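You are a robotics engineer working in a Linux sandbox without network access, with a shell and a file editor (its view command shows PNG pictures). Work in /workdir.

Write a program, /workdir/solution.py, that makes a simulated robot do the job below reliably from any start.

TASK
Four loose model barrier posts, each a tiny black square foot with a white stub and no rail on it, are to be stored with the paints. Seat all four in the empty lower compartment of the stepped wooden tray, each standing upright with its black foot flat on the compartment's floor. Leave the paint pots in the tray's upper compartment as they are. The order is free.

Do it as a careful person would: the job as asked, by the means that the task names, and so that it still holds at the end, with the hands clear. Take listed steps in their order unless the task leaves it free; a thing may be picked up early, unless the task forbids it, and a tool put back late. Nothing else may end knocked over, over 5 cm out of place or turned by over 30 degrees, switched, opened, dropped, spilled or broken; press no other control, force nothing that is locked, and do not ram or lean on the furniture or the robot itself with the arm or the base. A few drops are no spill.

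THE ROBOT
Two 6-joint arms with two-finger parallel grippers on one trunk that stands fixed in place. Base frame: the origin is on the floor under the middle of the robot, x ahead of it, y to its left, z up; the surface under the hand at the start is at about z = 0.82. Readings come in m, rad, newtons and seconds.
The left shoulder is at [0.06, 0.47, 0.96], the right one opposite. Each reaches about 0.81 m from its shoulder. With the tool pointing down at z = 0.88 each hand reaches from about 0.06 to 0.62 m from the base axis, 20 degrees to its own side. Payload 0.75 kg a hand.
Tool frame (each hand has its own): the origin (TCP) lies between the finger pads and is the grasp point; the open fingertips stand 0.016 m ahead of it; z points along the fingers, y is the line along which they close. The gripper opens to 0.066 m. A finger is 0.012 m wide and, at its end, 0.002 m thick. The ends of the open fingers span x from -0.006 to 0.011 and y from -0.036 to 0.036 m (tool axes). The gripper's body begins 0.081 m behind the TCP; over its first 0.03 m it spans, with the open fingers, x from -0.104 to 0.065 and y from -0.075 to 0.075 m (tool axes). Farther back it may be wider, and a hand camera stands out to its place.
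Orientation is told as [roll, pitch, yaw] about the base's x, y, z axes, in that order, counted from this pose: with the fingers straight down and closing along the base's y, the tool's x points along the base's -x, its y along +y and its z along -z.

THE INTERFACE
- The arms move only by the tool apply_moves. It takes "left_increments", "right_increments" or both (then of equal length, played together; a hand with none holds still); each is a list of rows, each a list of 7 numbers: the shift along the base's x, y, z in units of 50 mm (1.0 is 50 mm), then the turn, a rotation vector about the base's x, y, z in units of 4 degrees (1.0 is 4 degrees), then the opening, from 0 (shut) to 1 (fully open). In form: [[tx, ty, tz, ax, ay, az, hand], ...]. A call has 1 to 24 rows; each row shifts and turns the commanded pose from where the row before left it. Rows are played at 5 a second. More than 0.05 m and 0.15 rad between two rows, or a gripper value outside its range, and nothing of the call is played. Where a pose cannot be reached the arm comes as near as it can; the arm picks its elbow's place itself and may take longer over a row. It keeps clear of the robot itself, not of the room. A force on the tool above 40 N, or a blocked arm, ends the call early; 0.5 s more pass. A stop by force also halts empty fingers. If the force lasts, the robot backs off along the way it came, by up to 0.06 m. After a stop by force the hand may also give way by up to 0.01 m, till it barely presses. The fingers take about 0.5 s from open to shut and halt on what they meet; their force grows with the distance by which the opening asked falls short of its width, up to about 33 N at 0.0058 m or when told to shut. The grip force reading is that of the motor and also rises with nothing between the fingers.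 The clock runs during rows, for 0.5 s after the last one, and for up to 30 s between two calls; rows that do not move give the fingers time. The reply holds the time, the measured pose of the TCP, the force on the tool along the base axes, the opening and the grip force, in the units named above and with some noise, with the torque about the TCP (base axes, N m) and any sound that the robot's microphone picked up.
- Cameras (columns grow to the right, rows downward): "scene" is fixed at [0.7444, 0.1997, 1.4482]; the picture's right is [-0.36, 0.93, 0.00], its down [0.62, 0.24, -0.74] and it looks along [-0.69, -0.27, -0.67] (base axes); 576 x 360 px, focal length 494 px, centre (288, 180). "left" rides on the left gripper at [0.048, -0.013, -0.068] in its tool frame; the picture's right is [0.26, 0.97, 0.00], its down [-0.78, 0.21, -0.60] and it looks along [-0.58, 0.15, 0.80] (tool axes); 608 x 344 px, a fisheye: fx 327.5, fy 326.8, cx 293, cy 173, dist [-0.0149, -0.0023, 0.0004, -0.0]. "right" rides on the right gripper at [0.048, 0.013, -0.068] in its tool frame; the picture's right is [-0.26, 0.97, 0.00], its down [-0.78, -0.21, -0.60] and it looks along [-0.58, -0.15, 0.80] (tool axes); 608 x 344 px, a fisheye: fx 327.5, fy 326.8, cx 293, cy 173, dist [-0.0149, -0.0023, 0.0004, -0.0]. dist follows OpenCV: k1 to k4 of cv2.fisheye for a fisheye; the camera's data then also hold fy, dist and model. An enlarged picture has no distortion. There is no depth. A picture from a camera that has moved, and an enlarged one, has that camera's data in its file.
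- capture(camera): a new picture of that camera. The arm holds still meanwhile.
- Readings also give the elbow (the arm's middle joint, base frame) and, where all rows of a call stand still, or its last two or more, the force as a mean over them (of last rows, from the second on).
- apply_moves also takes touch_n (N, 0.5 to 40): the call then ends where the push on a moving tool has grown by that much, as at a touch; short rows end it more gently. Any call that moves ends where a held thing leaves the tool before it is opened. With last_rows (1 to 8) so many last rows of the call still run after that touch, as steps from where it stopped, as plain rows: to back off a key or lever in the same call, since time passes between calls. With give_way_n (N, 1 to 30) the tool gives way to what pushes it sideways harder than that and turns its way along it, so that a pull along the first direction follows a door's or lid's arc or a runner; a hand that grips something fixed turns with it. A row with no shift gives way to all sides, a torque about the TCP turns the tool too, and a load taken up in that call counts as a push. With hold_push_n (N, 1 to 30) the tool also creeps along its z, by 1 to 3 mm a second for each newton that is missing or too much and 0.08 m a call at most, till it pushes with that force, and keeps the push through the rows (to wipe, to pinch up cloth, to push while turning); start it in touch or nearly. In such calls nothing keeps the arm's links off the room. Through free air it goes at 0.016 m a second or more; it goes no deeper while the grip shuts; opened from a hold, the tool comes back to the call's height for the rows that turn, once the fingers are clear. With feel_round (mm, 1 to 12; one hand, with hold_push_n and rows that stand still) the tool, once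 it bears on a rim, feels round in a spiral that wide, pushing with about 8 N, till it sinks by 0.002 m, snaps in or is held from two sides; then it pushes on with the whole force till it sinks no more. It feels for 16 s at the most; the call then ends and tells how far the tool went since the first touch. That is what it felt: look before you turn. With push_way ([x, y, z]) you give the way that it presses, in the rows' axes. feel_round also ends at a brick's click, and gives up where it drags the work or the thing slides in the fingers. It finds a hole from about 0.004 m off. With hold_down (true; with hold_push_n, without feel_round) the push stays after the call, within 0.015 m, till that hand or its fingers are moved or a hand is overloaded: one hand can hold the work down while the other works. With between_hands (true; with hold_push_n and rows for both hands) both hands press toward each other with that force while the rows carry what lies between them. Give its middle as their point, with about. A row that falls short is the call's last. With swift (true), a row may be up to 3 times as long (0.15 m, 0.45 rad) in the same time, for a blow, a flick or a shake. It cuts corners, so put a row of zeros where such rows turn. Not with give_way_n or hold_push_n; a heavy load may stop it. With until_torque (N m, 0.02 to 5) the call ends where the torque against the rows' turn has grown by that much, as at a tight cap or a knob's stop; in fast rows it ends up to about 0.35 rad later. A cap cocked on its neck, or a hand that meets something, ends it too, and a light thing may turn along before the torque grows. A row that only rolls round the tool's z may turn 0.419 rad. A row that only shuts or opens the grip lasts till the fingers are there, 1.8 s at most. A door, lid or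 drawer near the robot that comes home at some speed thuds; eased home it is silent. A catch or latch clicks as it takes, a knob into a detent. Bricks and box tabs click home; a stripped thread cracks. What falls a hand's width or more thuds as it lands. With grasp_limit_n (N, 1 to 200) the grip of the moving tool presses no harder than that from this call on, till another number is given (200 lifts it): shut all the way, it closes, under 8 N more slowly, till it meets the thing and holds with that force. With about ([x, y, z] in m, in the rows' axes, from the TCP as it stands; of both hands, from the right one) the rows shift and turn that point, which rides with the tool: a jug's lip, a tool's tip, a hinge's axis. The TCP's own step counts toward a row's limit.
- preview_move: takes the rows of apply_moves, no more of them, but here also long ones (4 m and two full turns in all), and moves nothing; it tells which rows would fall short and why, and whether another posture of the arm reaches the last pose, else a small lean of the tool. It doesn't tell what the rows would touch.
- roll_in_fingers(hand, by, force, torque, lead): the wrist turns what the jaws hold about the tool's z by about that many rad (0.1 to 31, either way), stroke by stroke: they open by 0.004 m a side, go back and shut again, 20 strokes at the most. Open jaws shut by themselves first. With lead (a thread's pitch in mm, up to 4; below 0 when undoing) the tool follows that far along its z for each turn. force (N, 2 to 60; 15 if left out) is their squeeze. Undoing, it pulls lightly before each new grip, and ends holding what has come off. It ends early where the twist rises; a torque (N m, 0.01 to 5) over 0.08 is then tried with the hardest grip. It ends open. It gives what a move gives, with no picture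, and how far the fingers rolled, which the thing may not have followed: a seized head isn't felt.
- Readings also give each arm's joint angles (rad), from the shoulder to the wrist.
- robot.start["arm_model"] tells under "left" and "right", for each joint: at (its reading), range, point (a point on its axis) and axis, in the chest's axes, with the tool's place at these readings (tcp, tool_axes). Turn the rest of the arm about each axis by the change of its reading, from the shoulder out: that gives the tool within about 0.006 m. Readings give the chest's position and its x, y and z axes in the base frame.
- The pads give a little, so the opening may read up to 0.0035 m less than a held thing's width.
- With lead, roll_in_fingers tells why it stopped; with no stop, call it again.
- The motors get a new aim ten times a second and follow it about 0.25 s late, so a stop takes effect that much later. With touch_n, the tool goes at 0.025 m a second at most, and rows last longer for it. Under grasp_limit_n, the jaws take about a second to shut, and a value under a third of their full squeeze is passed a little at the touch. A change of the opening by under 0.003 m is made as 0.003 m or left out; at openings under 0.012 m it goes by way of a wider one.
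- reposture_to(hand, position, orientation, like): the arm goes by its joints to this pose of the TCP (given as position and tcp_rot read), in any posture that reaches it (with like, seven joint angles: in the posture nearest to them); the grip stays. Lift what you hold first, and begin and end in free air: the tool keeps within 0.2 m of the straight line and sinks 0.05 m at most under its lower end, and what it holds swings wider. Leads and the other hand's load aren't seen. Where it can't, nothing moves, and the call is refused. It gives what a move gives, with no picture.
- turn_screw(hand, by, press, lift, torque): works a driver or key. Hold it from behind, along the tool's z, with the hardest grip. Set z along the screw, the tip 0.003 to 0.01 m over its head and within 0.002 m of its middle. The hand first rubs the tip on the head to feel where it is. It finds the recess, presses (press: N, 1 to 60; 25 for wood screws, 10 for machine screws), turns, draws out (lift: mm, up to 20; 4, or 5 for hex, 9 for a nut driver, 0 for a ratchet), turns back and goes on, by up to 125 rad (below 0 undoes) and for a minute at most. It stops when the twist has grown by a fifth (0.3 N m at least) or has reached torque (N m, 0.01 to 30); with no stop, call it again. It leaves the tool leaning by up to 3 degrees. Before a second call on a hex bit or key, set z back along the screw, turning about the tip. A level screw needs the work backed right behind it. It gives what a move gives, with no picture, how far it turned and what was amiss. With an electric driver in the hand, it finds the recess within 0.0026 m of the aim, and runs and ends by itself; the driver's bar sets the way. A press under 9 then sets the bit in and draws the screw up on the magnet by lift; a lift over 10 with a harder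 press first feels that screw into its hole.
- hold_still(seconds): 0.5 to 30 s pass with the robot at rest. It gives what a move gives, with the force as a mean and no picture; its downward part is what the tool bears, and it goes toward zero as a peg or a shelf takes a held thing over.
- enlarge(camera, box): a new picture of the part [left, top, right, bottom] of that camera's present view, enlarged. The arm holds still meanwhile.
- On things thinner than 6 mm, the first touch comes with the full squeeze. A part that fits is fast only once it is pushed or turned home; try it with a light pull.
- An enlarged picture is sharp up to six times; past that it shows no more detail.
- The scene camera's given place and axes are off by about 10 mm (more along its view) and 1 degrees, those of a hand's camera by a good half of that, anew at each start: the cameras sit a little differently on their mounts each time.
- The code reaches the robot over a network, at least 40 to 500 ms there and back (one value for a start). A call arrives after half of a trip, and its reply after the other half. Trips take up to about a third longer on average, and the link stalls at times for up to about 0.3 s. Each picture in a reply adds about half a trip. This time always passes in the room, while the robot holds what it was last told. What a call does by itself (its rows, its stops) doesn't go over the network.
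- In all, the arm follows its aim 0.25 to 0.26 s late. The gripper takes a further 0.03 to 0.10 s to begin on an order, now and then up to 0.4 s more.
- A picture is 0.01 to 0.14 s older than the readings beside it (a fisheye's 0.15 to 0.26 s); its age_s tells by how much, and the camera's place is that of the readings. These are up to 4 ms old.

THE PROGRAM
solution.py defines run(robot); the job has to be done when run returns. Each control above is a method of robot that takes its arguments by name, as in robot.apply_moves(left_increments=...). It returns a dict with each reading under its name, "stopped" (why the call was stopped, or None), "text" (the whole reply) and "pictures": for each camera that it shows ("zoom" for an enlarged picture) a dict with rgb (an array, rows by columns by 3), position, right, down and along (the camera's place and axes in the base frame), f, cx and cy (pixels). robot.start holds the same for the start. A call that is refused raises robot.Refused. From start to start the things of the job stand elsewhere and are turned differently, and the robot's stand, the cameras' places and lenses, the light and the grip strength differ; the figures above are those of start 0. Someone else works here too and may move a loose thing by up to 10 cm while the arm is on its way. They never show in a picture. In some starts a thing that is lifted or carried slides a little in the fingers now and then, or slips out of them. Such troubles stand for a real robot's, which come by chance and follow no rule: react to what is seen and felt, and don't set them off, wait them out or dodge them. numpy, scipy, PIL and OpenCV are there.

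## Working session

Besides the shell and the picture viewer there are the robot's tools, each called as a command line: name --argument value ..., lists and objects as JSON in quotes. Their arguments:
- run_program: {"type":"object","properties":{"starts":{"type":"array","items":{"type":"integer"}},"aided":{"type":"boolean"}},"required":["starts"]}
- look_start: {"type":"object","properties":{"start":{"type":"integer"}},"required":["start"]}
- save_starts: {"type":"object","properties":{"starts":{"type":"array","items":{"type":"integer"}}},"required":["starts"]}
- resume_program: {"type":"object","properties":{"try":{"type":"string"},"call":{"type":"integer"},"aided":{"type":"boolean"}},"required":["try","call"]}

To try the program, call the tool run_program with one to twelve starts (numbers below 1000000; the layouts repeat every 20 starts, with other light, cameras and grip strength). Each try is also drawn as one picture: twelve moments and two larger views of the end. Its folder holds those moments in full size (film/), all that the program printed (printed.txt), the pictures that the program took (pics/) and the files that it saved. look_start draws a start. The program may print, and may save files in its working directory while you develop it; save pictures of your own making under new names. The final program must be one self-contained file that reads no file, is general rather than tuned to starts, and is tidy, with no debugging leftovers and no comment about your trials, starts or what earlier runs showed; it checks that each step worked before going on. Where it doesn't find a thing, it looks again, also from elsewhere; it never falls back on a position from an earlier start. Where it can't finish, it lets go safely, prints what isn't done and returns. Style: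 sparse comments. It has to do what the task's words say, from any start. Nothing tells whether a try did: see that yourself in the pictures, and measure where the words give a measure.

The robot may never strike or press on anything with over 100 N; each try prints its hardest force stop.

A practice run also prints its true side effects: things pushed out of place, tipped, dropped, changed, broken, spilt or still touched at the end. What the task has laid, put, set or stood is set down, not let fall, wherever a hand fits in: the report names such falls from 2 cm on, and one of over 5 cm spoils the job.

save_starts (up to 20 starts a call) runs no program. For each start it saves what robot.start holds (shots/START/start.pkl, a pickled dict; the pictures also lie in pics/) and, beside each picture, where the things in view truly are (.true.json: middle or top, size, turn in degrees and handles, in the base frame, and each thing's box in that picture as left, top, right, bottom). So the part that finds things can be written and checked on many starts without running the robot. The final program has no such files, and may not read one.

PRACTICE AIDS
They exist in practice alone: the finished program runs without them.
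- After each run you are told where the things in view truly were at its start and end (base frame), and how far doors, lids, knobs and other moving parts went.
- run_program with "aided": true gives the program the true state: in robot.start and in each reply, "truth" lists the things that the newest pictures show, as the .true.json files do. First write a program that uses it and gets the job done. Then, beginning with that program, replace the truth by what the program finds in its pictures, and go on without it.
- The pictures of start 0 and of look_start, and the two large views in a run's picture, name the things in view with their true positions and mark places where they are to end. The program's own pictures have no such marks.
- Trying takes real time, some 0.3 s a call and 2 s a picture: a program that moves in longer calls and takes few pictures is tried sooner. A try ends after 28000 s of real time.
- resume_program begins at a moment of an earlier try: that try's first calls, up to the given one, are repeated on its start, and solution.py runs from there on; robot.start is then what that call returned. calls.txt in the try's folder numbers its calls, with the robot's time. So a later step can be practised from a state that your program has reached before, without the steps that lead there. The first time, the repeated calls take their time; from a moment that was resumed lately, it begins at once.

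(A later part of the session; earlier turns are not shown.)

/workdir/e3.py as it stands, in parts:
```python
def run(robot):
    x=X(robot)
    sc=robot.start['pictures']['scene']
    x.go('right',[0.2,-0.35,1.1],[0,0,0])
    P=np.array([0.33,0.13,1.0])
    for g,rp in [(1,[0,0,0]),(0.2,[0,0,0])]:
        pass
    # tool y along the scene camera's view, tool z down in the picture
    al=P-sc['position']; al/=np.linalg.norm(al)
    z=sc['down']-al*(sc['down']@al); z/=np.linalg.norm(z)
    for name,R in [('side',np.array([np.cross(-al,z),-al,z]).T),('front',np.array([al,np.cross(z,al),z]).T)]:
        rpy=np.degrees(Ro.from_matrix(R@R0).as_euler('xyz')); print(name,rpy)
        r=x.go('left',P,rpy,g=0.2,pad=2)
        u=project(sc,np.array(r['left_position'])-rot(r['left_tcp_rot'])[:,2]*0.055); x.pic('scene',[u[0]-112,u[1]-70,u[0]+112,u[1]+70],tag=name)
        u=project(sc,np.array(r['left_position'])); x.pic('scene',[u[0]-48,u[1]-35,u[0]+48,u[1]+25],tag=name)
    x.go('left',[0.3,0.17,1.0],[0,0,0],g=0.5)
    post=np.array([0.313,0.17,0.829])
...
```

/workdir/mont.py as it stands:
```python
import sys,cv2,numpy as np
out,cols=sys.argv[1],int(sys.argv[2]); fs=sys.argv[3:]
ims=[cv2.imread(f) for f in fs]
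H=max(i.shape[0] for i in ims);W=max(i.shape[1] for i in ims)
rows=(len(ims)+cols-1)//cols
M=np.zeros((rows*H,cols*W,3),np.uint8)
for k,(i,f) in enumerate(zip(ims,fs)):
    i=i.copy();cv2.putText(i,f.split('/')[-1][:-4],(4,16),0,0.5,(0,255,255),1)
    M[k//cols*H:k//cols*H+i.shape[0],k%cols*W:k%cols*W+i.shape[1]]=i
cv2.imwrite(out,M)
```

View /tmp/a.png

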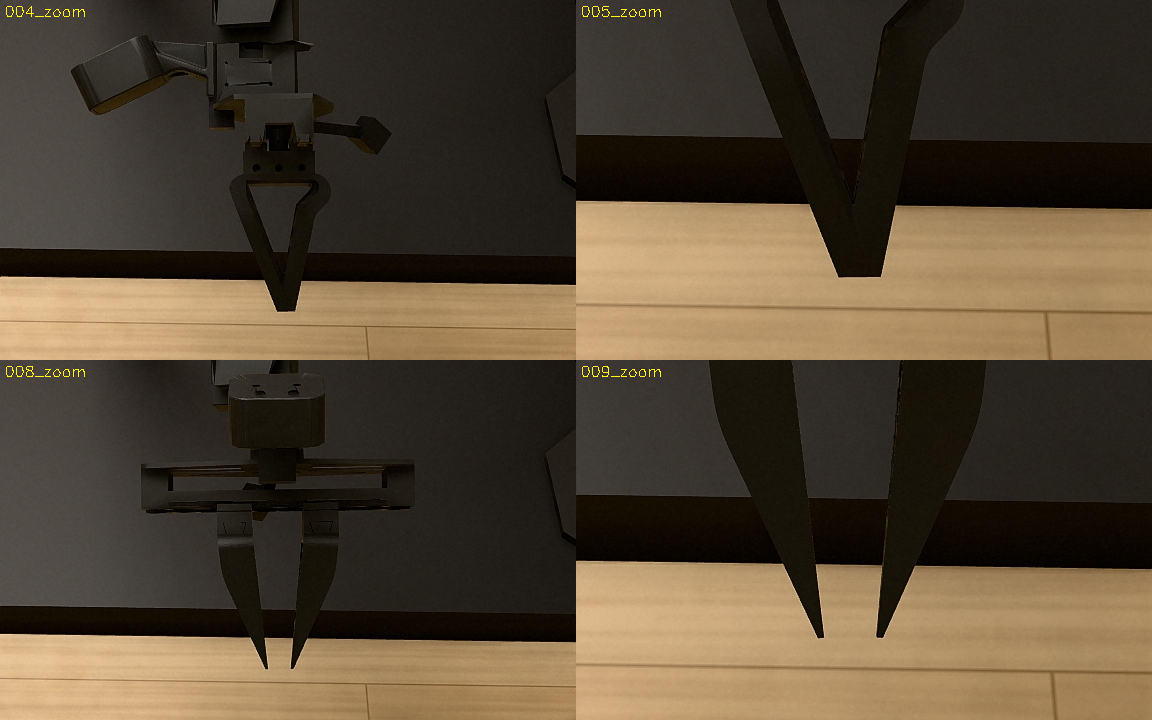

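View /tmp/b.png

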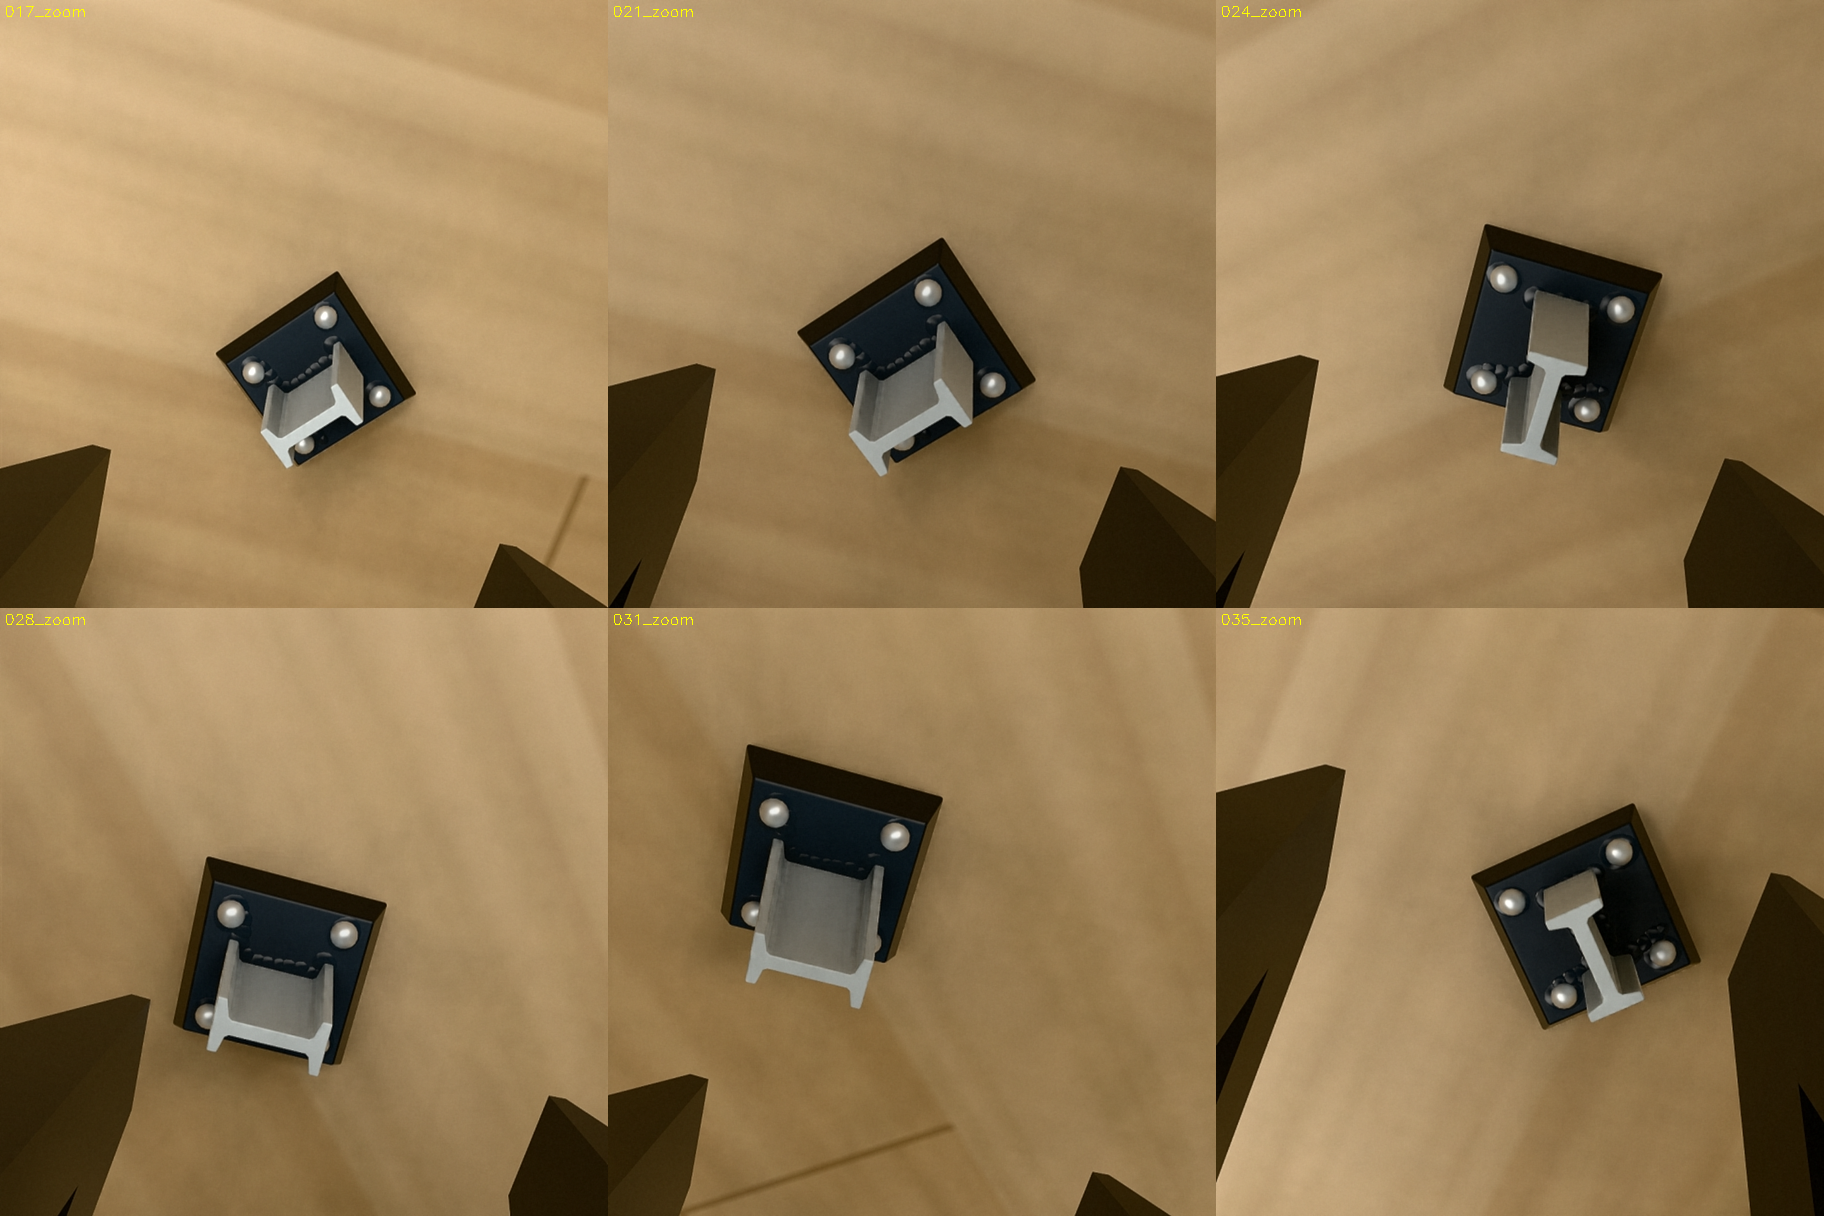

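```bash
cd /workdir/runs/006_start4/pics; python3 /workdir/mont.py /tmp/a.png 3 041_zoom.png 047_zoom.png 065_zoom.png 040_left.png 058_left.png 067_left.png; python3 -c "
import cv2
a=cv2.imread('/tmp/a.png');cv2.imwrite('/tmp/a.png',a[:608+344])"; cd ../../004_start8/pics;  python3 /workdir/mont.py /tmp/b.png 2 07[0-3]_zoom.png
```

```text
(no output)
```

View /tmp/a.png

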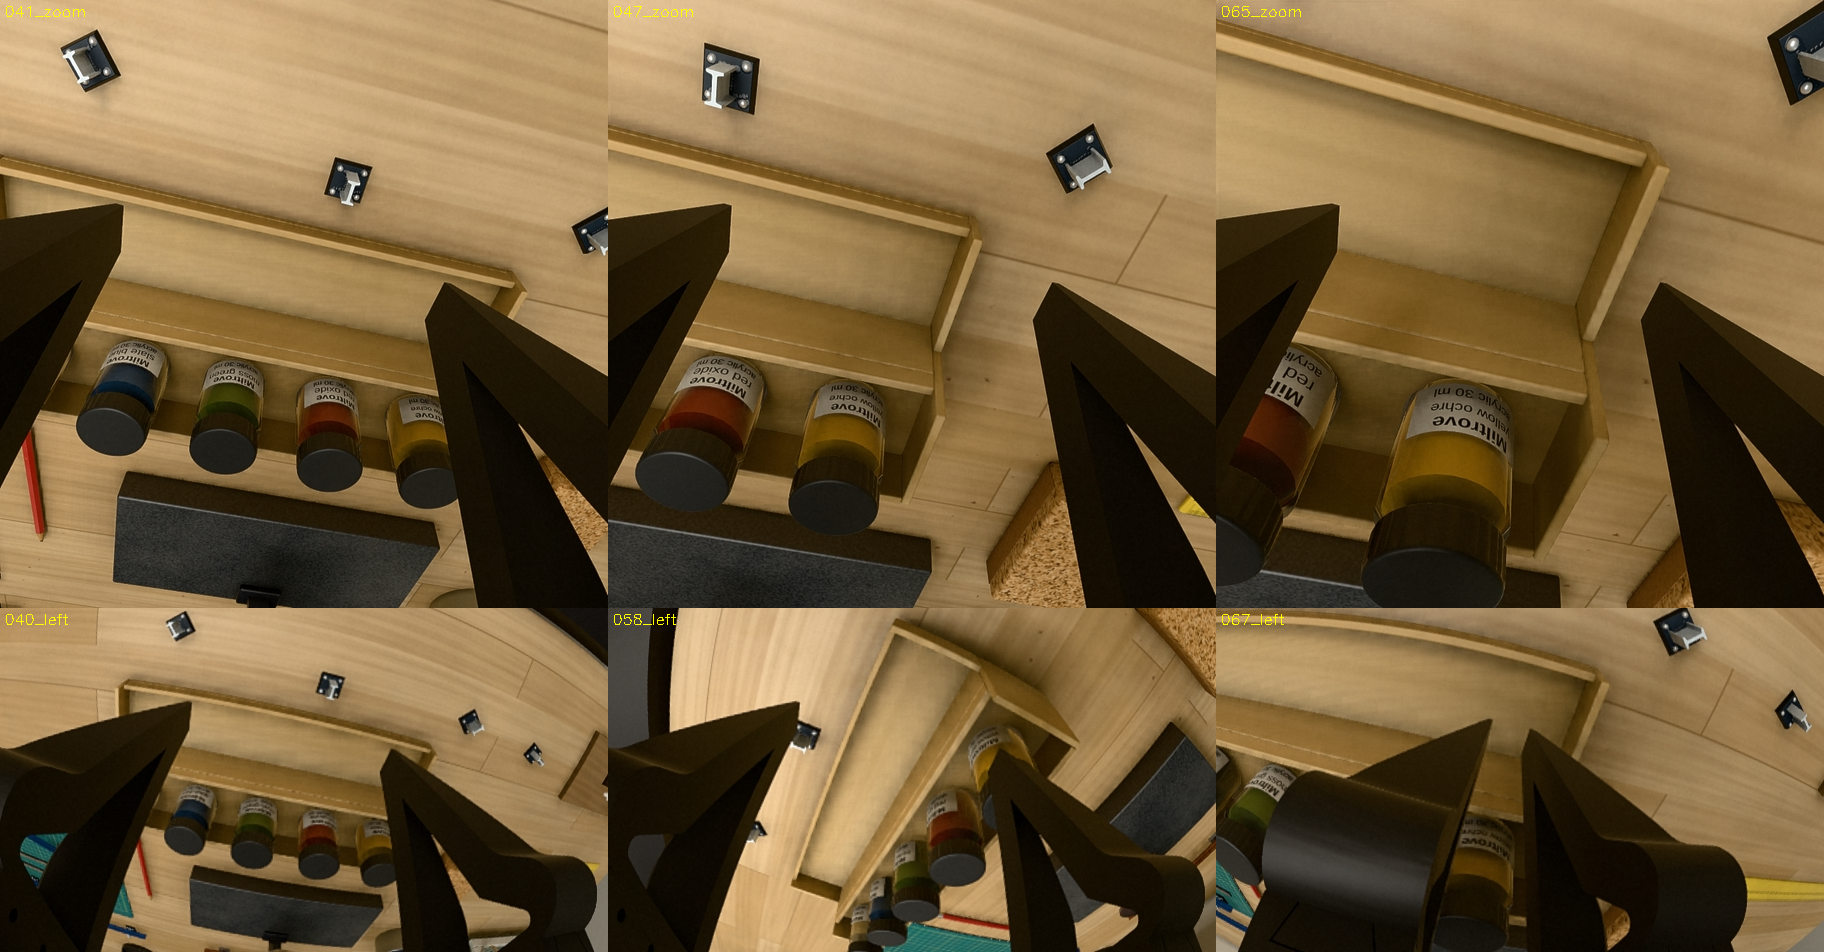

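View /tmp/b.png

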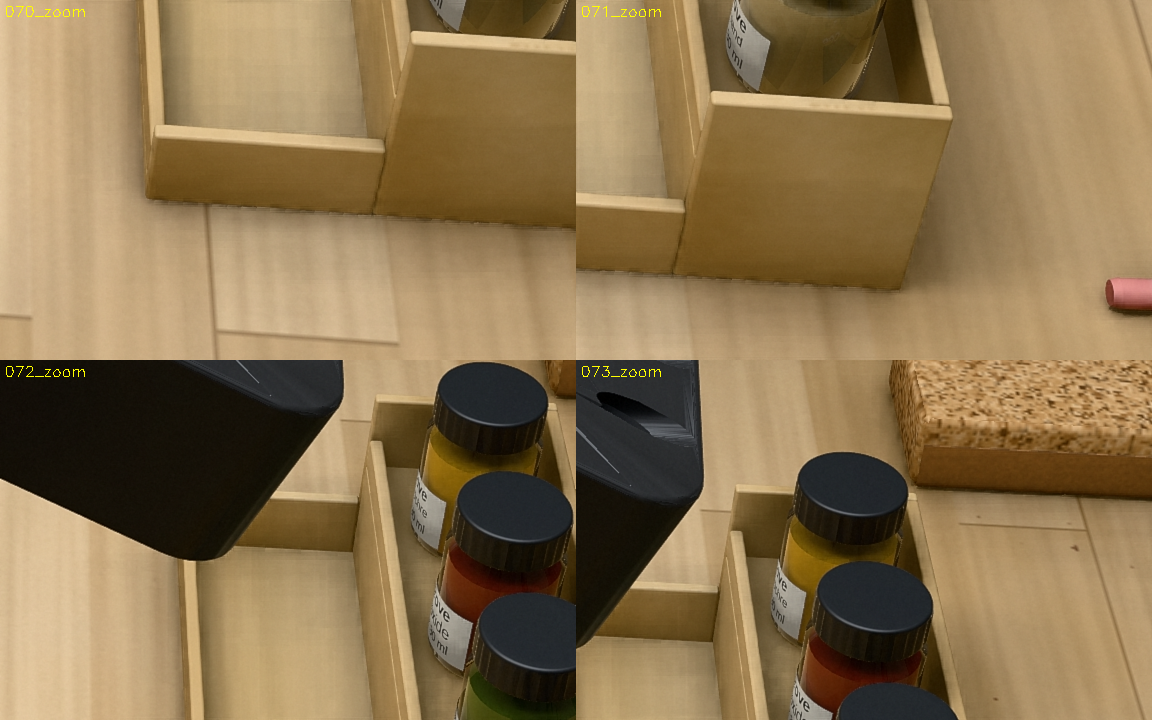

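```bash
mkdir -p /workdir/src; cd /workdir; cat > src/a_geom.py <<'E'
"""Stands four model barrier posts in the lower compartment of the paint tray.

The hand cameras fit solid models of the fingers, a post and the tray to their pictures, so
every fine move is measured between the fingertips and the thing itself.
"""
import itertools

import cv2
import numpy as np
from scipy.ndimage import maximum_filter
from scipy.spatial import ConvexHull
from scipy.spatial.transform import Rotation

MM = 0.001
DEG = np.pi / 180
TABLE_Z = 0.82
UP = np.array([0.0, 0.0, 1.0])
TOOL_DOWN = np.diag([-1.0, 1.0, -1.0])


# ---------------------------------------------------------------- poses

def unit(v):
    return v / np.maximum(np.linalg.norm(v, axis=-1, keepdims=True), 1e-12)


def turn(vector):
    return Rotation.from_rotvec(vector).as_matrix()


def turn_vector(matrix):
    return Rotation.from_matrix(matrix).as_rotvec()


def pose(position=(0, 0, 0), axes=np.eye(3)):
    frame = np.eye(4)
    frame[:3, :3], frame[:3, 3] = axes, position
    return frame


def inverse(frame):
    return pose(-frame[:3, :3].T @ frame[:3, 3], frame[:3, :3].T)


def carry(frame, points):
    return np.asarray(points) @ frame[:3, :3].T + frame[:3, 3]


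def nudged(frame, step, pivot=None):
    """The frame turned by step[3:] about the pivot (its origin if none) and shifted by step[:3]."""
    pivot = frame[:3, 3] if pivot is None else pivot
    axes = turn(step[3:])
    return pose(axes @ (frame[:3, 3] - pivot) + pivot + step[:3], axes @ frame[:3, :3])


def step_between(start, goal):
    return np.r_[goal[:3, 3] - start[:3, 3], turn_vector(goal[:3, :3] @ start[:3, :3].T)]


def heading(frame):
    return np.arctan2(frame[1, 0], frame[0, 0])


def tilt(frame, up=UP):
    return np.arccos(np.clip(frame[:3, 2] @ up, -1, 1))


def spread(shift, rotation):
    return np.r_[np.broadcast_to(shift, 3), np.broadcast_to(rotation, 3)]


# ---------------------------------------------------------------- pictures

class View:
    """A picture with its camera; `blocked` marks the pixels that the fingers cover."""

    def __init__(self, picture):
        self.rgb = np.asarray(picture["rgb"], np.float32)
        self.eye = np.array(picture["position"], float)
        axes = np.array([picture["right"], picture["down"], picture["along"]], float)
        self.axes = Rotation.from_matrix(axes).as_matrix()
        self.focal = np.array([picture["f"], picture.get("fy", picture["f"])], float)
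        self.centre = np.array([picture["cx"], picture["cy"]], float) - 0.5
        self.dist = np.array(picture["dist"], float) if picture.get("model") == "fisheye" else None
        self.size = np.array(self.rgb.shape[1::-1])
        self.blocked = np.zeros(self.rgb.shape[:2], bool)

    def _stretch(self, angle):
        return 1 + sum(k * angle ** (2 * i + 2) for i, k in enumerate(self.dist))

    def project(self, points):
        local = (np.asarray(points) - self.eye) @ self.axes.T
        if self.dist is None:
            scale = 1 / np.maximum(local[..., 2], 1e-4)
        else:
            radius = np.maximum(np.hypot(local[..., 0], local[..., 1]), 1e-9)
            angle = np.arctan2(radius, local[..., 2])
            scale = angle * self._stretch(angle) / radius
        return local[..., :2] * scale[..., None] * self.focal + self.centre

    def rays(self, pixels):
        flat = (np.asarray(pixels, float) - self.centre) / self.focal
        ahead = np.ones(flat.shape[:-1] + (1,))
        if self.dist is not None:
            angle = radius = np.maximum(np.linalg.norm(flat, axis=-1, keepdims=True), 1e-9)
            for _ in range(4):
                angle = radius / self._stretch(angle)
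            flat, ahead = flat / radius * np.sin(angle), np.cos(angle)
        return unit(np.concatenate([flat, ahead], -1)) @ self.axes

    def on_level(self, pixels, z):
        rays = self.rays(pixels)
        return self.eye + rays * ((z - self.eye[2]) / np.minimum(rays[..., 2:], -1e-3))

    def shows(self, pixels, margin=1):
        inside = np.all((pixels >= margin) & (pixels <= self.size - 1 - margin), -1)
        index = np.clip(np.round(pixels), 0, self.size - 1).astype(int)
        return inside & ~self.blocked[index[..., 1], index[..., 0]]

    def pixels_per_metre(self, point):
        return self.focal[0] / np.linalg.norm(point - self.eye)

    def blurred(self, sigma):
        return cv2.GaussianBlur(self.rgb, (0, 0), sigma) if sigma > 0.3 else self.rgb

    def block(self, solids, frame, margin):
        mask = self.blocked.astype(np.uint8)
        for corners in solids:
            pairs = np.array(list(itertools.combinations(carry(frame, corners), 2)))
            points = np.concatenate([pairs[:, 0] * k + pairs[:, 1] * (1 - k) for k in (0, 0.5, 1)])
            pixels = np.clip(self.project(points), -20000, 20000).astype(np.int32)
            outline = cv2.convexHull(pixels)
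            cv2.fillConvexPoly(mask, outline, 1)
            cv2.polylines(mask, [outline], True, 1, max(1, int(2 * margin * self.focal[0])))
        self.blocked = mask > 0


def sample(image, pixels):
    pixels = np.asarray(pixels, np.float32)
    return cv2.remap(image, pixels[..., 0], pixels[..., 1], cv2.INTER_LINEAR,
                     borderMode=cv2.BORDER_REPLICATE)


# ---------------------------------------------------------------- solid models

class Model:
    """Convex solids, each (corners, top colour, side colour); colours are relative to the table's."""

    def __init__(self, solids, spacing):
        self.corners = np.concatenate([solid[0] for solid in solids])
        self.solids, points, tangents = [], [], []
        for corners, top, side in solids:
            hull = ConvexHull(corners)
            planes = np.unique(np.round(hull.equations, 7), axis=0)
            self.solids.append((planes, np.where(planes[:, 2:3] > 0.8, top, side)))
            for face, others in enumerate(hull.neighbors):
                for k, other in enumerate(others):
                    if other < face or hull.equations[face, :3] @ hull.equations[other, :3] > 0.9999:
                        continue
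                    a, b = corners[np.delete(hull.simplices[face], k)]
                    count = max(1, int(round(np.linalg.norm(b - a) / spacing)))
                    points.append(a + np.outer((np.arange(count) + 0.5) / count, b - a))
                    tangents.append(np.tile(unit(b - a), (count, 1)))
        self.points, self.tangents = np.concatenate(points), np.concatenate(tangents)

    def cast(self, frame, eye, rays):
        """Depth and colour that each ray meets."""
        origin, rays = carry(inverse(frame), eye), rays @ frame[:3, :3]
        depth, colour = np.full(len(rays), np.inf), np.ones((len(rays), 3))
        for planes, colours in self.solids:
            slope = rays @ planes[:, :3].T
            reach = -(planes[:, :3] @ origin + planes[:, 3]) / np.where(slope == 0, 1e-12, slope)
            entries = np.where(slope < 0, reach, -np.inf)
            entry = entries.max(1)
            hit = (entry < np.where(slope >= 0, reach, np.inf).min(1)) & (entry > 0) & (entry < depth)
            depth[hit], colour[hit] = entry[hit], colours[entries[hit].argmax(1)]
        return depth, colour

    def edges(self, view, frame):
        """Visible edge points, their directions, and the change of colour across each."""
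        pixels, normals = edge_pixels(view, frame, self.points, self.tangents)
        keep = np.flatnonzero(view.shows(pixels, 3))
        lines = carry(frame, self.points[keep]) - view.eye
        keep = keep[self.cast(frame, view.eye, unit(lines))[0] > np.linalg.norm(lines, axis=1) - 0.2 * MM]
        aside = normals[keep] * 0.15 * MM * view.pixels_per_metre(frame[:3, 3])
        before, after = (self.cast(frame, view.eye, view.rays(pixels[keep] + s * aside))[1] for s in (-1, 1))
        change = np.nan_to_num(after - before)
        marked = np.linalg.norm(change, axis=1) > 0.15
        return self.points[keep[marked]], self.tangents[keep[marked]], change[marked]


def edge_pixels(view, frame, points, tangents):
    pixels = view.project(carry(frame, points))
    along = unit(view.project(carry(frame, points + 1e-5 * tangents)) - pixels)
    return pixels, np.stack([-along[:, 1], along[:, 0]], 1)


def pixel_rates(view, frame, points, pivot):
    """How the points' pixels move with each of the six parts of a nudge."""
    here = view.project(carry(frame, points))
    moved = [view.project(carry(nudged(frame, step, pivot), points)) for step in 1e-5 * np.eye(6)]
    return (np.stack(moved, -1) - here[..., None]) / 1e-5


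def edge_offsets(image, pixels, normals, change, reach):
    """Offset along each normal to the likeliest edge of the expected colours, and its relative strength."""
    taps = np.linspace(-reach, reach, 25)
    gap = max(0.8, reach / 6)
    along = normals[:, ::-1] * [1, -1]
    lines = pixels[:, None] + taps[:, None] * normals[:, None]
    ahead, behind = (sum(sample(image, lines + (s * gap * normals + k * 1.5 * along)[:, None])
                         for k in (-1, 0, 1)) / 3 for s in (1, -1))
    response = np.einsum("ntc,nc->nt", ahead - behind, change) / np.sum(change ** 2, 1)[:, None]
    peaks = (response[:, 1:-1] >= response[:, :-2]) & (response[:, 1:-1] > response[:, 2:])
    merit = np.where(peaks, np.maximum(response[:, 1:-1], 0), 0) * np.exp(-(taps[1:-1] / reach) ** 2)
    best, rows = merit.argmax(1) + 1, np.arange(len(pixels))
    left, top, right = (response[rows, best + k] for k in (-1, 0, 1))
    fraction = np.clip(0.5 * (left - right) / np.minimum(left - 2 * top + right, -1e-9), -0.5, 0.5)
    return taps[best] + fraction * (taps[1] - taps[0]), np.where(merit.max(1) > 0, top, 0)


def table_colour(view):
    pixels = view.rgb[::4, ::4][~view.blocked[::4, ::4]].reshape(-1, 3)
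    warm = pixels[(pixels[:, 0] > 1.2 * pixels[:, 2]) & (pixels[:, 0] > 70)]
    return np.median(warm, 0) if len(warm) > 20 else np.array([180.0, 150.0, 110.0], np.float32)


def refine(view, model, frame, prior, leeway, reaches, pivot=None):
    """Fits the frame to the picture's edges, held to the prior by the leeway of each of its six parts.

    Returns the frame, the share of the expected edges that were found, and their number.
    """
    light = table_colour(view)
    share, found = 0.0, 0
    for reach in reaches:
        points, tangents, change = model.edges(view, frame)
        if len(points) < 12:
            return frame, 0.0, 0
        pixels, normals = edge_pixels(view, frame, points, tangents)
        offsets, strength = edge_offsets(view.blurred(max(0.7, reach / 8)) / light, pixels, normals, change, reach)
        rates = np.einsum("nk,nkj->nj", normals, pixel_rates(view, frame, points, pivot))
        trust = np.clip(strength / 0.25, 0, 1) ** 2
        drift = step_between(prior, frame)
        if pivot is not None:
            drift[:3] = carry(frame @ inverse(prior), pivot) - pivot
        step = np.zeros(6)
        for width in reach * np.array([1.0, 0.5, 0.3, 0.2, 0.2]):
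            weighted = rates.T * trust / (1 + ((offsets - rates @ step) / width) ** 2) ** 2 / (3 * width) ** 2
            step = np.linalg.solve(weighted @ rates + np.diag(leeway ** -2.0), weighted @ offsets - drift / leeway ** 2)
        frame = nudged(frame, step, pivot)
        agrees = (strength > 0.1) & (np.abs(offsets - rates @ step) < 0.35 * reach)
        share, found = agrees.mean(), int(agrees.sum())
    return frame, share, found


def block_of(x, y, z):
    return np.array(list(itertools.product(x, y, z)), float) * MM


def frustum(centre, radii, heights, sides):
    angles = (np.arange(sides) + 0.5) * 2 * np.pi / sides
    return MM * np.array([[centre[0] + r * np.cos(a), centre[1] + r * np.sin(a), z]
                          for r, z in zip(radii, heights) for a in angles])
E
cat > vis.py <<'E'
import sys,pickle,json,glob,os
import numpy as np, cv2
np.set_printoptions(precision=4,suppress=True,linewidth=200)
def loadpic(path):
    p=json.load(open(path[:-4]+'.json')); p['rgb']=cv2.imread(path)[:,:,::-1].copy(); return p
def overlay(S,view,items,scale=1,block=True):
    im=np.clip(view.rgb[:,:,::-1],0,255).astype(np.uint8).copy()
    if block: im[view.blocked]=im[view.blocked]//2+np.array([70,0,0],np.uint8)
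    im=cv2.resize(im,None,fx=scale,fy=scale,interpolation=cv2.INTER_CUBIC)
    for model,fr,col in items:
        pts,_,_=model.edges(view,fr)
        for u in (view.project(S.carry(fr,pts))+0.5)*scale-0.5:
            cv2.circle(im,(int(round(u[0]*4)),int(round(u[1]*4))),4,col,-1,cv2.LINE_AA,2)
    return im
def sheet(ims,cols,path):
    H=max(i.shape[0] for i in ims);W=max(i.shape[1] for i in ims)
    M=np.zeros(((len(ims)+cols-1)//cols*H,cols*W,3),np.uint8)
    for k,i in enumerate(ims): M[k//cols*H:k//cols*H+i.shape[0],k%cols*W:k%cols*W+i.shape[1]]=i
    cv2.imwrite(path,M)
E
cat > cal_post.py <<'E'
from vis import *
sys.path.insert(0,'src'); import a_geom as S
from a_geom import *
from scipy.optimize import least_squares
def post(d):
    top,h,L,W,tf,tw,H,rv,rr=d
    PL,PS=(0.08,0.15,0.3),(0.12,0.12,0.08); WT,WS=(0.95,1.15,1.55),(0.7,0.78,1.0); RV=(0.8,0.9,1.15)
    s=[(frustum((0,0),(10*2**.5,top*2**.5),(0,h),4),PL,PS),(block_of((-L+tf,L-tf),(-tw,tw),(h,H)),WT,WS)]
    s+=[(block_of((k*L,k*(L-tf)),(-W,W),(h,H)),WT,WS) for k in(-1,1)]
    s+=[(frustum((a*rv,b*rv),(rr,rr*0.6),(h,h+1.0),8),RV,RV) for a in(-1,1) for b in(-1,1)]
    return Model(s,1.0*MM)
d=np.array([9,3,5.8,3,1.1,0.8,19,6.6,1.4])
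L=[l for l in pickle.load(open('runs/006_start4/log.pkl','rb')) if l['tag']=='post']
V=[View(l['pic']) for l in L]; F=[]
M=post(d)
for v in V:
    f0=pose([0.313,0.17,0.82],turn(UP*-131*DEG))
    # centre on rivet/dark blob
    m=(v.rgb[...,2]>v.rgb[...,0]*0.95).astype(np.uint8); ys,xs=np.nonzero(cv2.erode(m,np.ones((3,3))))
    c=v.on_level([xs.mean(),ys.mean()],0.826); f0[:2,3]=c[:2]
    f,sh,n=refine(v,M,f0,f0,spread(0.02,0.1),[30,30,20,20,12,12,8,8,5,5,3,3])
    print(f[:3,3],np.degrees(turn_vector(f[:3,:3]@f0[:3,:3].T)),sh,n); F.append(f)
sheet([overlay(S,v,[(M,f,(0,0,255))])[130:490,130:490] for v,f in zip(V,F)],4,'/tmp/a.png')
pickle.dump(F,open('/tmp/F.pkl','wb'))
E
python3 cal_post.py
```

```text
[0.3263 0.1776 0.8106] [1.2893 4.3939 1.0183] 0.44482758620689655 129
[0.3247 0.1748 0.8098] [2.0373 0.932  0.0366] 0.39655172413793105 115
[0.3237 0.1733 0.8105] [ 1.8271  1.8684 -0.4288] 0.31007751937984496 80
[0.3231 0.1684 0.8084] [ 3.3731  0.0288 -0.1251] 0.33088235294117646 90
[0.3215 0.1775 0.8113] [-0.2874  1.5418  0.0519] 0.2988165680473373 101
[0.3232 0.1713 0.8177] [ 0.8014 -1.118   0.0426] 0.18243243243243243 54
[0.3217 0.1706 0.8117] [-0.1089  2.0497 -0.5029] 0.3728813559322034 110
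```

View /tmp/a.png

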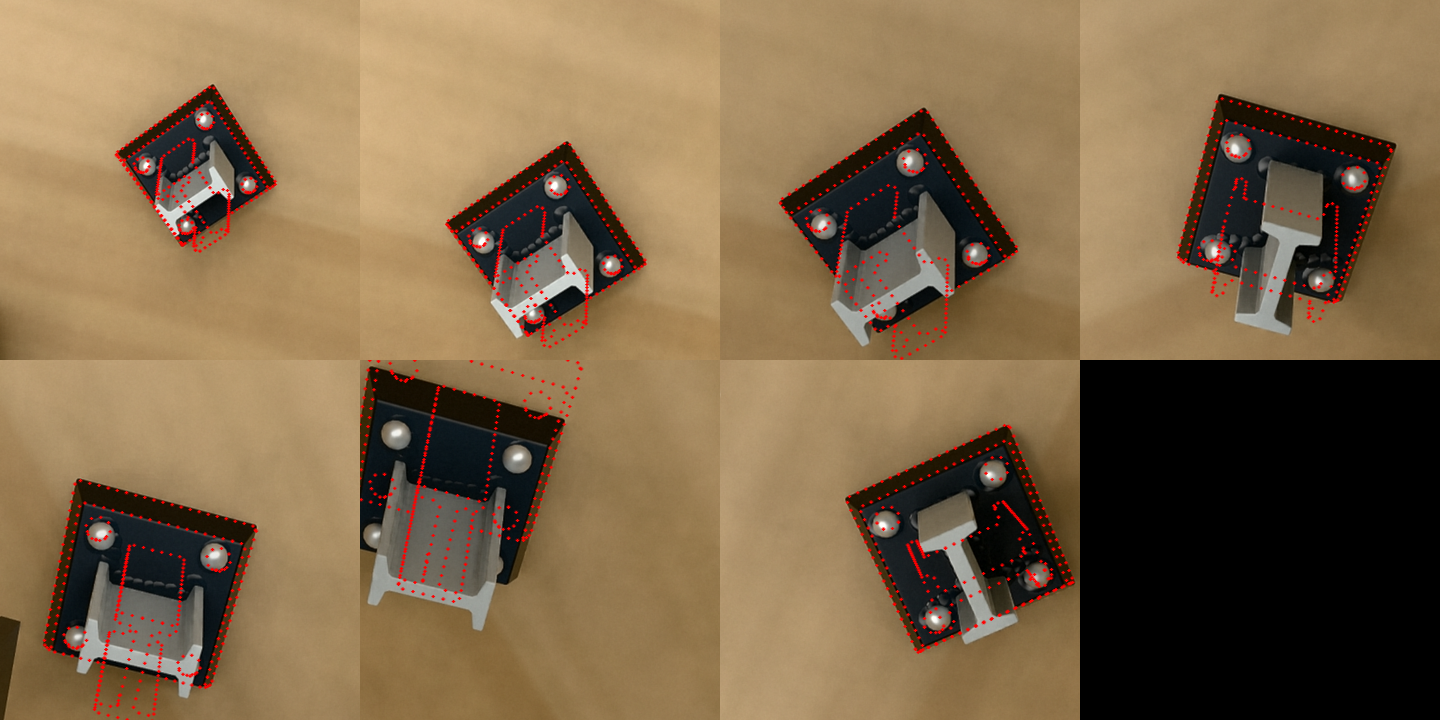

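```bash
cd /workdir; cat > caltool.py <<'E'
from vis import *
sys.path.insert(0,'src'); import a_geom as S
from a_geom import *
def joint(make,d,V,F,reaches,dsig,leeway,names=None,verbose=True):
    """joint fit of dims and poses; sample topology is kept by re-matching nearest model points"""
    d=np.array(d,float); d0=d.copy(); P=[f.copy() for f in F]; F=[f.copy() for f in F]; nd=len(d)
    for reach in reaches:
        M=make(d); Md=[make(d+0.01*np.eye(nd)[k]) for k in range(nd)]
        from scipy.spatial import cKDTree
        trees=[cKDTree(np.c_[m.points,np.abs(m.tangents)*1e-3]) for m in Md]
        rows=[];rhs=[];tr=[]
        for i,(v,f) in enumerate(zip(V,F)):
            pts,tan,ch=M.edges(v,f); px,nr=edge_pixels(v,f,pts,tan)
            off,st=edge_offsets(v.blurred(max(0.7,reach/8))/table_colour(v),px,nr,ch,reach)
            A=np.zeros((len(pts),nd+6*len(V)))
            A[:,nd+6*i:nd+6*i+6]=np.einsum('nk,nkj->nj',nr,pixel_rates(v,f,pts,None))
            for k in range(nd):
                q=Md[k].points[trees[k].query(np.c_[pts,np.abs(tan)*1e-3])[1]]; dq=q-pts; dq-=tan*np.sum(dq*tan,1)[:,None]
                dq[np.linalg.norm(dq,axis=1)>5e-5]=0
                A[:,k]=np.sum((v.project(carry(f,pts+dq))-px)*nr,1)/0.01
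            rows.append(A);rhs.append(off);tr.append(np.clip(st/0.25,0,1)**2)
        A=np.vstack(rows);b=np.concatenate(rhs);tr=np.concatenate(tr)
        sig=np.r_[dsig,np.tile(leeway,len(V))]; drift=np.r_[d-d0,np.concatenate([step_between(p,f) for p,f in zip(P,F)])]
        x=np.zeros(A.shape[1])
        for w in reach*np.array([1,.6,.4,.3,.3]):
            Wt=A.T*tr/(1+((b-A@x)/w)**2)**2/w**2
            x=np.linalg.solve(Wt@A+np.diag(sig**-2.),Wt@b-drift/sig**2)
        d=d+x[:nd]; F=[nudged(f,x[nd+6*i:nd+6*i+6]) for i,f in enumerate(F)]
        if verbose: print(reach,d.round(2),'med res',np.median(np.abs(b-A@x)[tr>0.5]).round(2))
    return d,F
E
cat > cal_post.py <<'E'
from caltool import *
def post(d):
    top,h,L,W,tf,tw,H,rv,rr=d
    PL,PS=(0.08,0.15,0.3),(0.12,0.12,0.08); WT,WS=(0.95,1.15,1.55),(0.7,0.78,1.0); RV=(0.8,0.9,1.15)
    s=[(frustum((0,0),(10*2**.5,top*2**.5),(0,h),4),PL,PS),(block_of((-tw,tw),(-L+tf,L-tf),(h,H)),WT,WS)]
    s+=[(block_of((-W,W),(k*L,k*(L-tf)),(h,H)),WT,WS) for k in(-1,1)]
    s+=[(frustum((a*rv,b*rv),(rr,rr*0.6),(h,h+1.0),8),RV,RV) for a in(-1,1) for b in(-1,1)]
    return Model(s,1.0*MM)
d=np.array([9,3,5.6,3,1.1,0.8,19,6.6,1.4])
L=[l for l in pickle.load(open('runs/006_start4/log.pkl','rb')) if l['tag']=='post']
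V=[View(l['pic']) for l in L]; F=[];F0=[]
M=post(d)
for v in V:
    f0=pose([0.313,0.17,0.812],turn(UP*-131*DEG))
    m=(v.rgb[...,2]>v.rgb[...,0]*0.95).astype(np.uint8); ys,xs=np.nonzero(cv2.erode(m,np.ones((3,3))))
    c=v.on_level([xs.mean(),ys.mean()],0.818); f0[:2,3]=c[:2]
    f,sh,n=refine(v,M,f0,f0,spread(0.02,0.1),[50,30,30,20,20,12,12,8,8])
    F.append(f);F0.append(f0)
d,F=joint(post,d,V,F,[8,8,6,6,4,4,3,3],np.ones(9),spread(0.02,0.1))
M=post(d)
for v,f,f0,l in zip(V,F,F0,L):
    f,sh,n=refine(v,M,f,f0,spread(0.02,0.1),[8,5,3,3])
    print(f[:3,3],np.degrees(turn_vector(f[:3,:3]@f0[:3,:3].T)),sh,n,l['state']['left_position'])
sheet([overlay(S,v,[(M,f,(0,0,255))])[130:490,130:490] for v,f in zip(V,F)],4,'/tmp/a.png')
E
python3 cal_post.py
```

```text
8 [ 8.63  3.36  5.78  2.95  1.13  0.82 19.16  6.53  1.28] med res 0.36
8 [ 8.61  3.31  5.78  2.95  1.12  0.83 19.1   6.53  1.32] med res 0.33
6 [ 8.61  3.29  5.78  2.96  1.08  0.82 19.07  6.52  1.34] med res 0.3
6 [ 8.61  3.28  5.78  2.96  1.08  0.82 19.09  6.51  1.36] med res 0.3
4 [ 8.61  3.27  5.78  2.96  1.06  0.81 19.07  6.51  1.36] med res 0.26
4 [ 8.61  3.26  5.78  2.96  1.05  0.81 19.07  6.51  1.38] med res 0.26
3 [ 8.6   3.25  5.78  2.96  1.03  0.81 19.09  6.48  1.41] med res 0.23
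3 [ 8.6   3.25  5.78  2.96  1.03  0.81 19.1   6.46  1.43] med res 0.22
[0.3268 0.1778 0.8083] [ 2.2946 -1.3015  0.4208] 0.8821428571428571 247 [0.3098, 0.1705, 0.956]
[0.3248 0.1748 0.8097] [ 2.3251 -1.248  -0.0194] 0.8056537102473498 228 [0.3098, 0.1702, 0.9062]
[0.3236 0.1733 0.8109] [ 2.4926 -1.5422 -0.2227] 0.7630662020905923 219 [0.3107, 0.1704, 0.8813]
[0.322  0.1691 0.8113] [ 2.077  -1.4739 -0.2531] 0.7884615384615384 246 [0.3114, 0.1716, 0.8791]
[0.3216 0.1776 0.8112] [ 2.6653 -1.5875 -0.1555] 0.8576388888888888 247 [0.3103, 0.1736, 0.8765]
[0.3273 0.176  0.8178] [ 2.0705 -3.0163 -0.0772] 0.8199233716475096 214 [0.3108, 0.1738, 0.8825]
[0.3217 0.1706 0.8119] [ 2.4966 -2.3536  0.    ] 0.7823343848580442 248 [0.3106, 0.1736, 0.8818]
```

View /tmp/a.png

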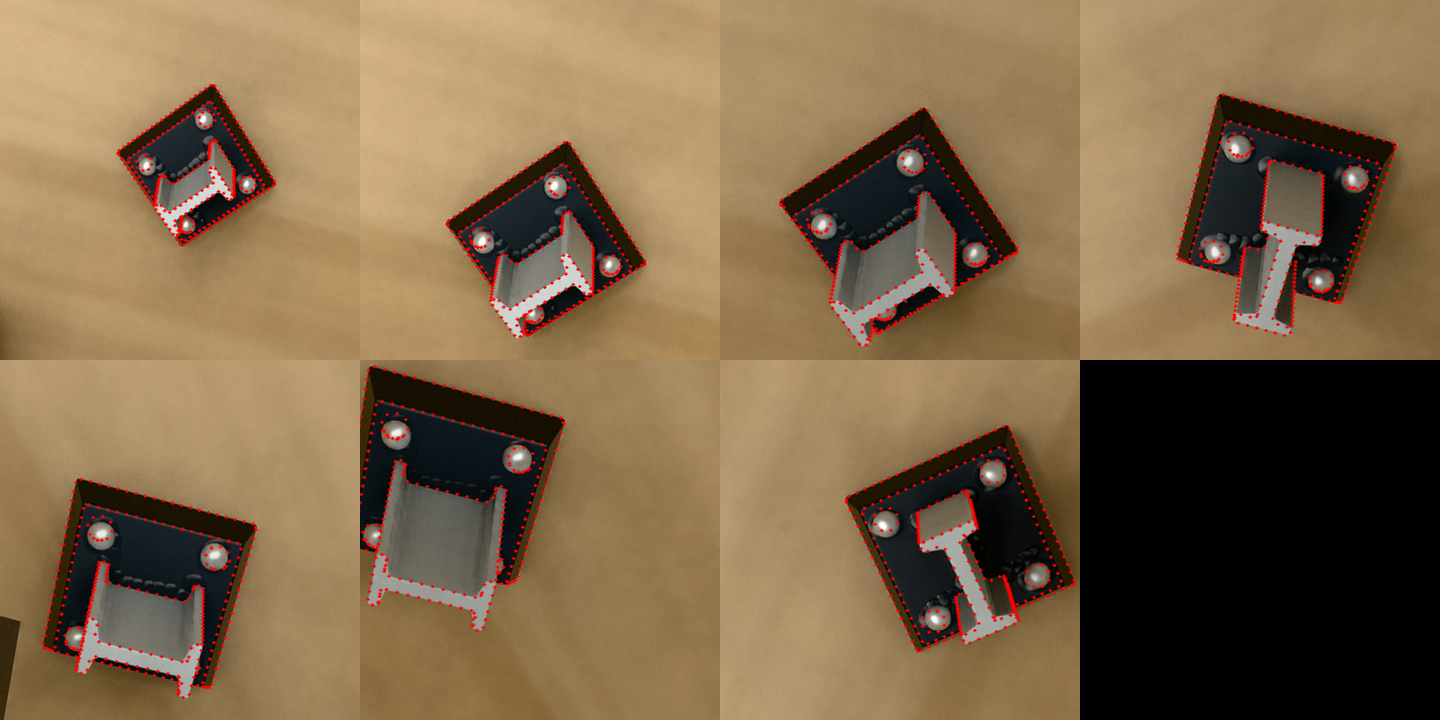

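```bash
cd /workdir; cat > cal_scale.py <<'E'
from caltool import *
from scipy.optimize import least_squares
exec(open('cal_post.py').read().split('d=np.array')[0])
M=post([8.6,3.25,5.78,2.96,1.03,0.81,19.1,6.48,1.4])
sets=[([loadpic(f'runs/003_start2/pics/00{i}_zoom.png') for i in (1,2,3,4)],[(0.3,0.054,39),(0.219,0.03,163),(0.306,-0.078,-23),(0.256,-0.236,59)]),
([l['pic'] for l in pickle.load(open('runs/004_start8/log.pkl','rb')) if l['tag']=='post'],[(0.258,-0.015,32),(0.343,-0.01,108),(0.286,0.026,178),(0.29,0.224,137)])]
ims=[]
for pics,tr in sets:
    G=[];T=[]
    for p,t in zip(pics,tr):
        v=View(p); f0=pose([t[0],t[1],0.82],turn(UP*t[2]*DEG))
        m=(v.rgb[...,2]>v.rgb[...,0]*0.95)&(v.rgb[...,2]>100); ys,xs=np.nonzero(cv2.erode(m.astype(np.uint8),np.ones((2,2))))
        if len(xs)<10: continue
        c=v.on_level([np.median(xs),np.median(ys)],0.832); f0[:2,3]=c[:2]
        f,sh,n=refine(v,M,f0,f0,spread(0.05,0.03),[30,20,20,12,12,8,8,5,5,3,3,3])
        print(f[:3,3],sh,n,np.linalg.norm(f[:3,3]-v.eye)/np.linalg.norm(np.r_[t[:2],0.82]-v.eye))
        ims.append(overlay(S,v,[(M,f,(0,0,255))])[30:330,138:438])
        if sh>0.5: G.append(f[:3,3]-v.eye);T.append(np.r_[t[:2],0.82])
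    G=np.array(G);T=np.array(T)
    def res(x):
        Q=(T-v.eye-x[:3])@turn(x[3:6])
        return np.r_[((unit(Q)-unit(G))*0.8/0.0004).ravel(),(np.linalg.norm(Q,axis=1)-x[6]*np.linalg.norm(G,axis=1))/0.002,x[:3]/0.01,x[3:6]/0.012]
    r=least_squares(res,np.r_[np.zeros(6),1.]); print(r.x,np.sqrt(np.linalg.inv(r.jac.T@r.jac)[6,6]))
sheet(ims,4,'/tmp/a.png')
E
python3 cal_scale.py
cat > cal_tray.py <<'E'
from caltool import *
def tray(d):
    X,Y,t,hf,he,hm,H,xm,fl,tm,hb=d
    TOP,SIDE,FLOOR=(1.03,1.0,0.85),(0.75,0.62,0.38),(0.95,0.92,0.78)
    s=[(block_of((-X,xm),(-Y+t,Y-t),(0,fl)),FLOOR,SIDE),(block_of((-X,-X+t),(-Y+t,Y-t),(fl,hf)),TOP,SIDE),
       (block_of((xm,xm+tm),(-Y+t,Y-t),(fl,hm)),TOP,SIDE),(block_of((xm+tm,X-t),(-Y+t,Y-t),(0,40)),SIDE,SIDE),(block_of((X-t,X),(-Y+t,Y-t),(0,hb)),TOP,SIDE)]
    for k in(-1,1):
        s+=[(block_of((-X,xm),(k*Y,k*(Y-t)),(0,he)),TOP,SIDE),(block_of((xm,X),(k*Y,k*(Y-t)),(0,H)),TOP,SIDE)]
    N=(np.nan,)*3
    for y in (-104,-52,0,52,104):
        s+=[(frustum((27.5,y),(17,17),(40,82),12),N,N),(frustum((27.5,y),(16,16),(82,93),16),(0.2,0.26,0.4),(0.13,0.13,0.13))]
    return Model(s,5*MM)
d=np.array([55,139,4,16,24,52,65,-1,4,4,65.])
if __name__=='__main__':
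  L=[l for l in pickle.load(open('runs/006_start4/log.pkl','rb')) if l['tag']=='tray']
  V=[View(l['pic']) for l in L]
  f0=pose([0.4+0.012,0.003,0.811],turn(np.radians([2.3,-1.4,0])))
  M=tray(d)
  sheet([overlay(S,v,[(M,f0,(0,0,255))]) for v in V[:3]+V[4:]],2,'/tmp/b.png')
E
python3 cal_tray.py
```

```text
[0.3182 0.0696 0.8062] 0.774074074074074 209 1.0261501174308436
[0.2365 0.0463 0.8022] 0.7671232876712328 224 1.0300662878231621
[ 0.3241 -0.0666  0.8074] 0.7877697841726619 219 1.0242463768973122
[ 0.2744 -0.2283  0.8049] 0.7471264367816092 195 1.0264225112474472
[ 0.0004 -0.0019 -0.0022  0.0005  0.0108 -0.003   0.9727] 0.0025631469110343375
[0.2472 0.0022 0.8068] 0.7819548872180451 208 1.0268985245429734
[0.334  0.012  0.8016] 0.7665369649805448 197 1.0342407737425974
[0.2751 0.0353 0.8049] 0.17880794701986755 54 1.0207891295067484
[0.2733 0.2368 0.8103] 0.11353711790393013 26 1.0166059224610084
[ 0.0009 -0.0043  0.0019 -0.0016 -0.0089 -0.0055  0.9754] 0.006059939314654258
```

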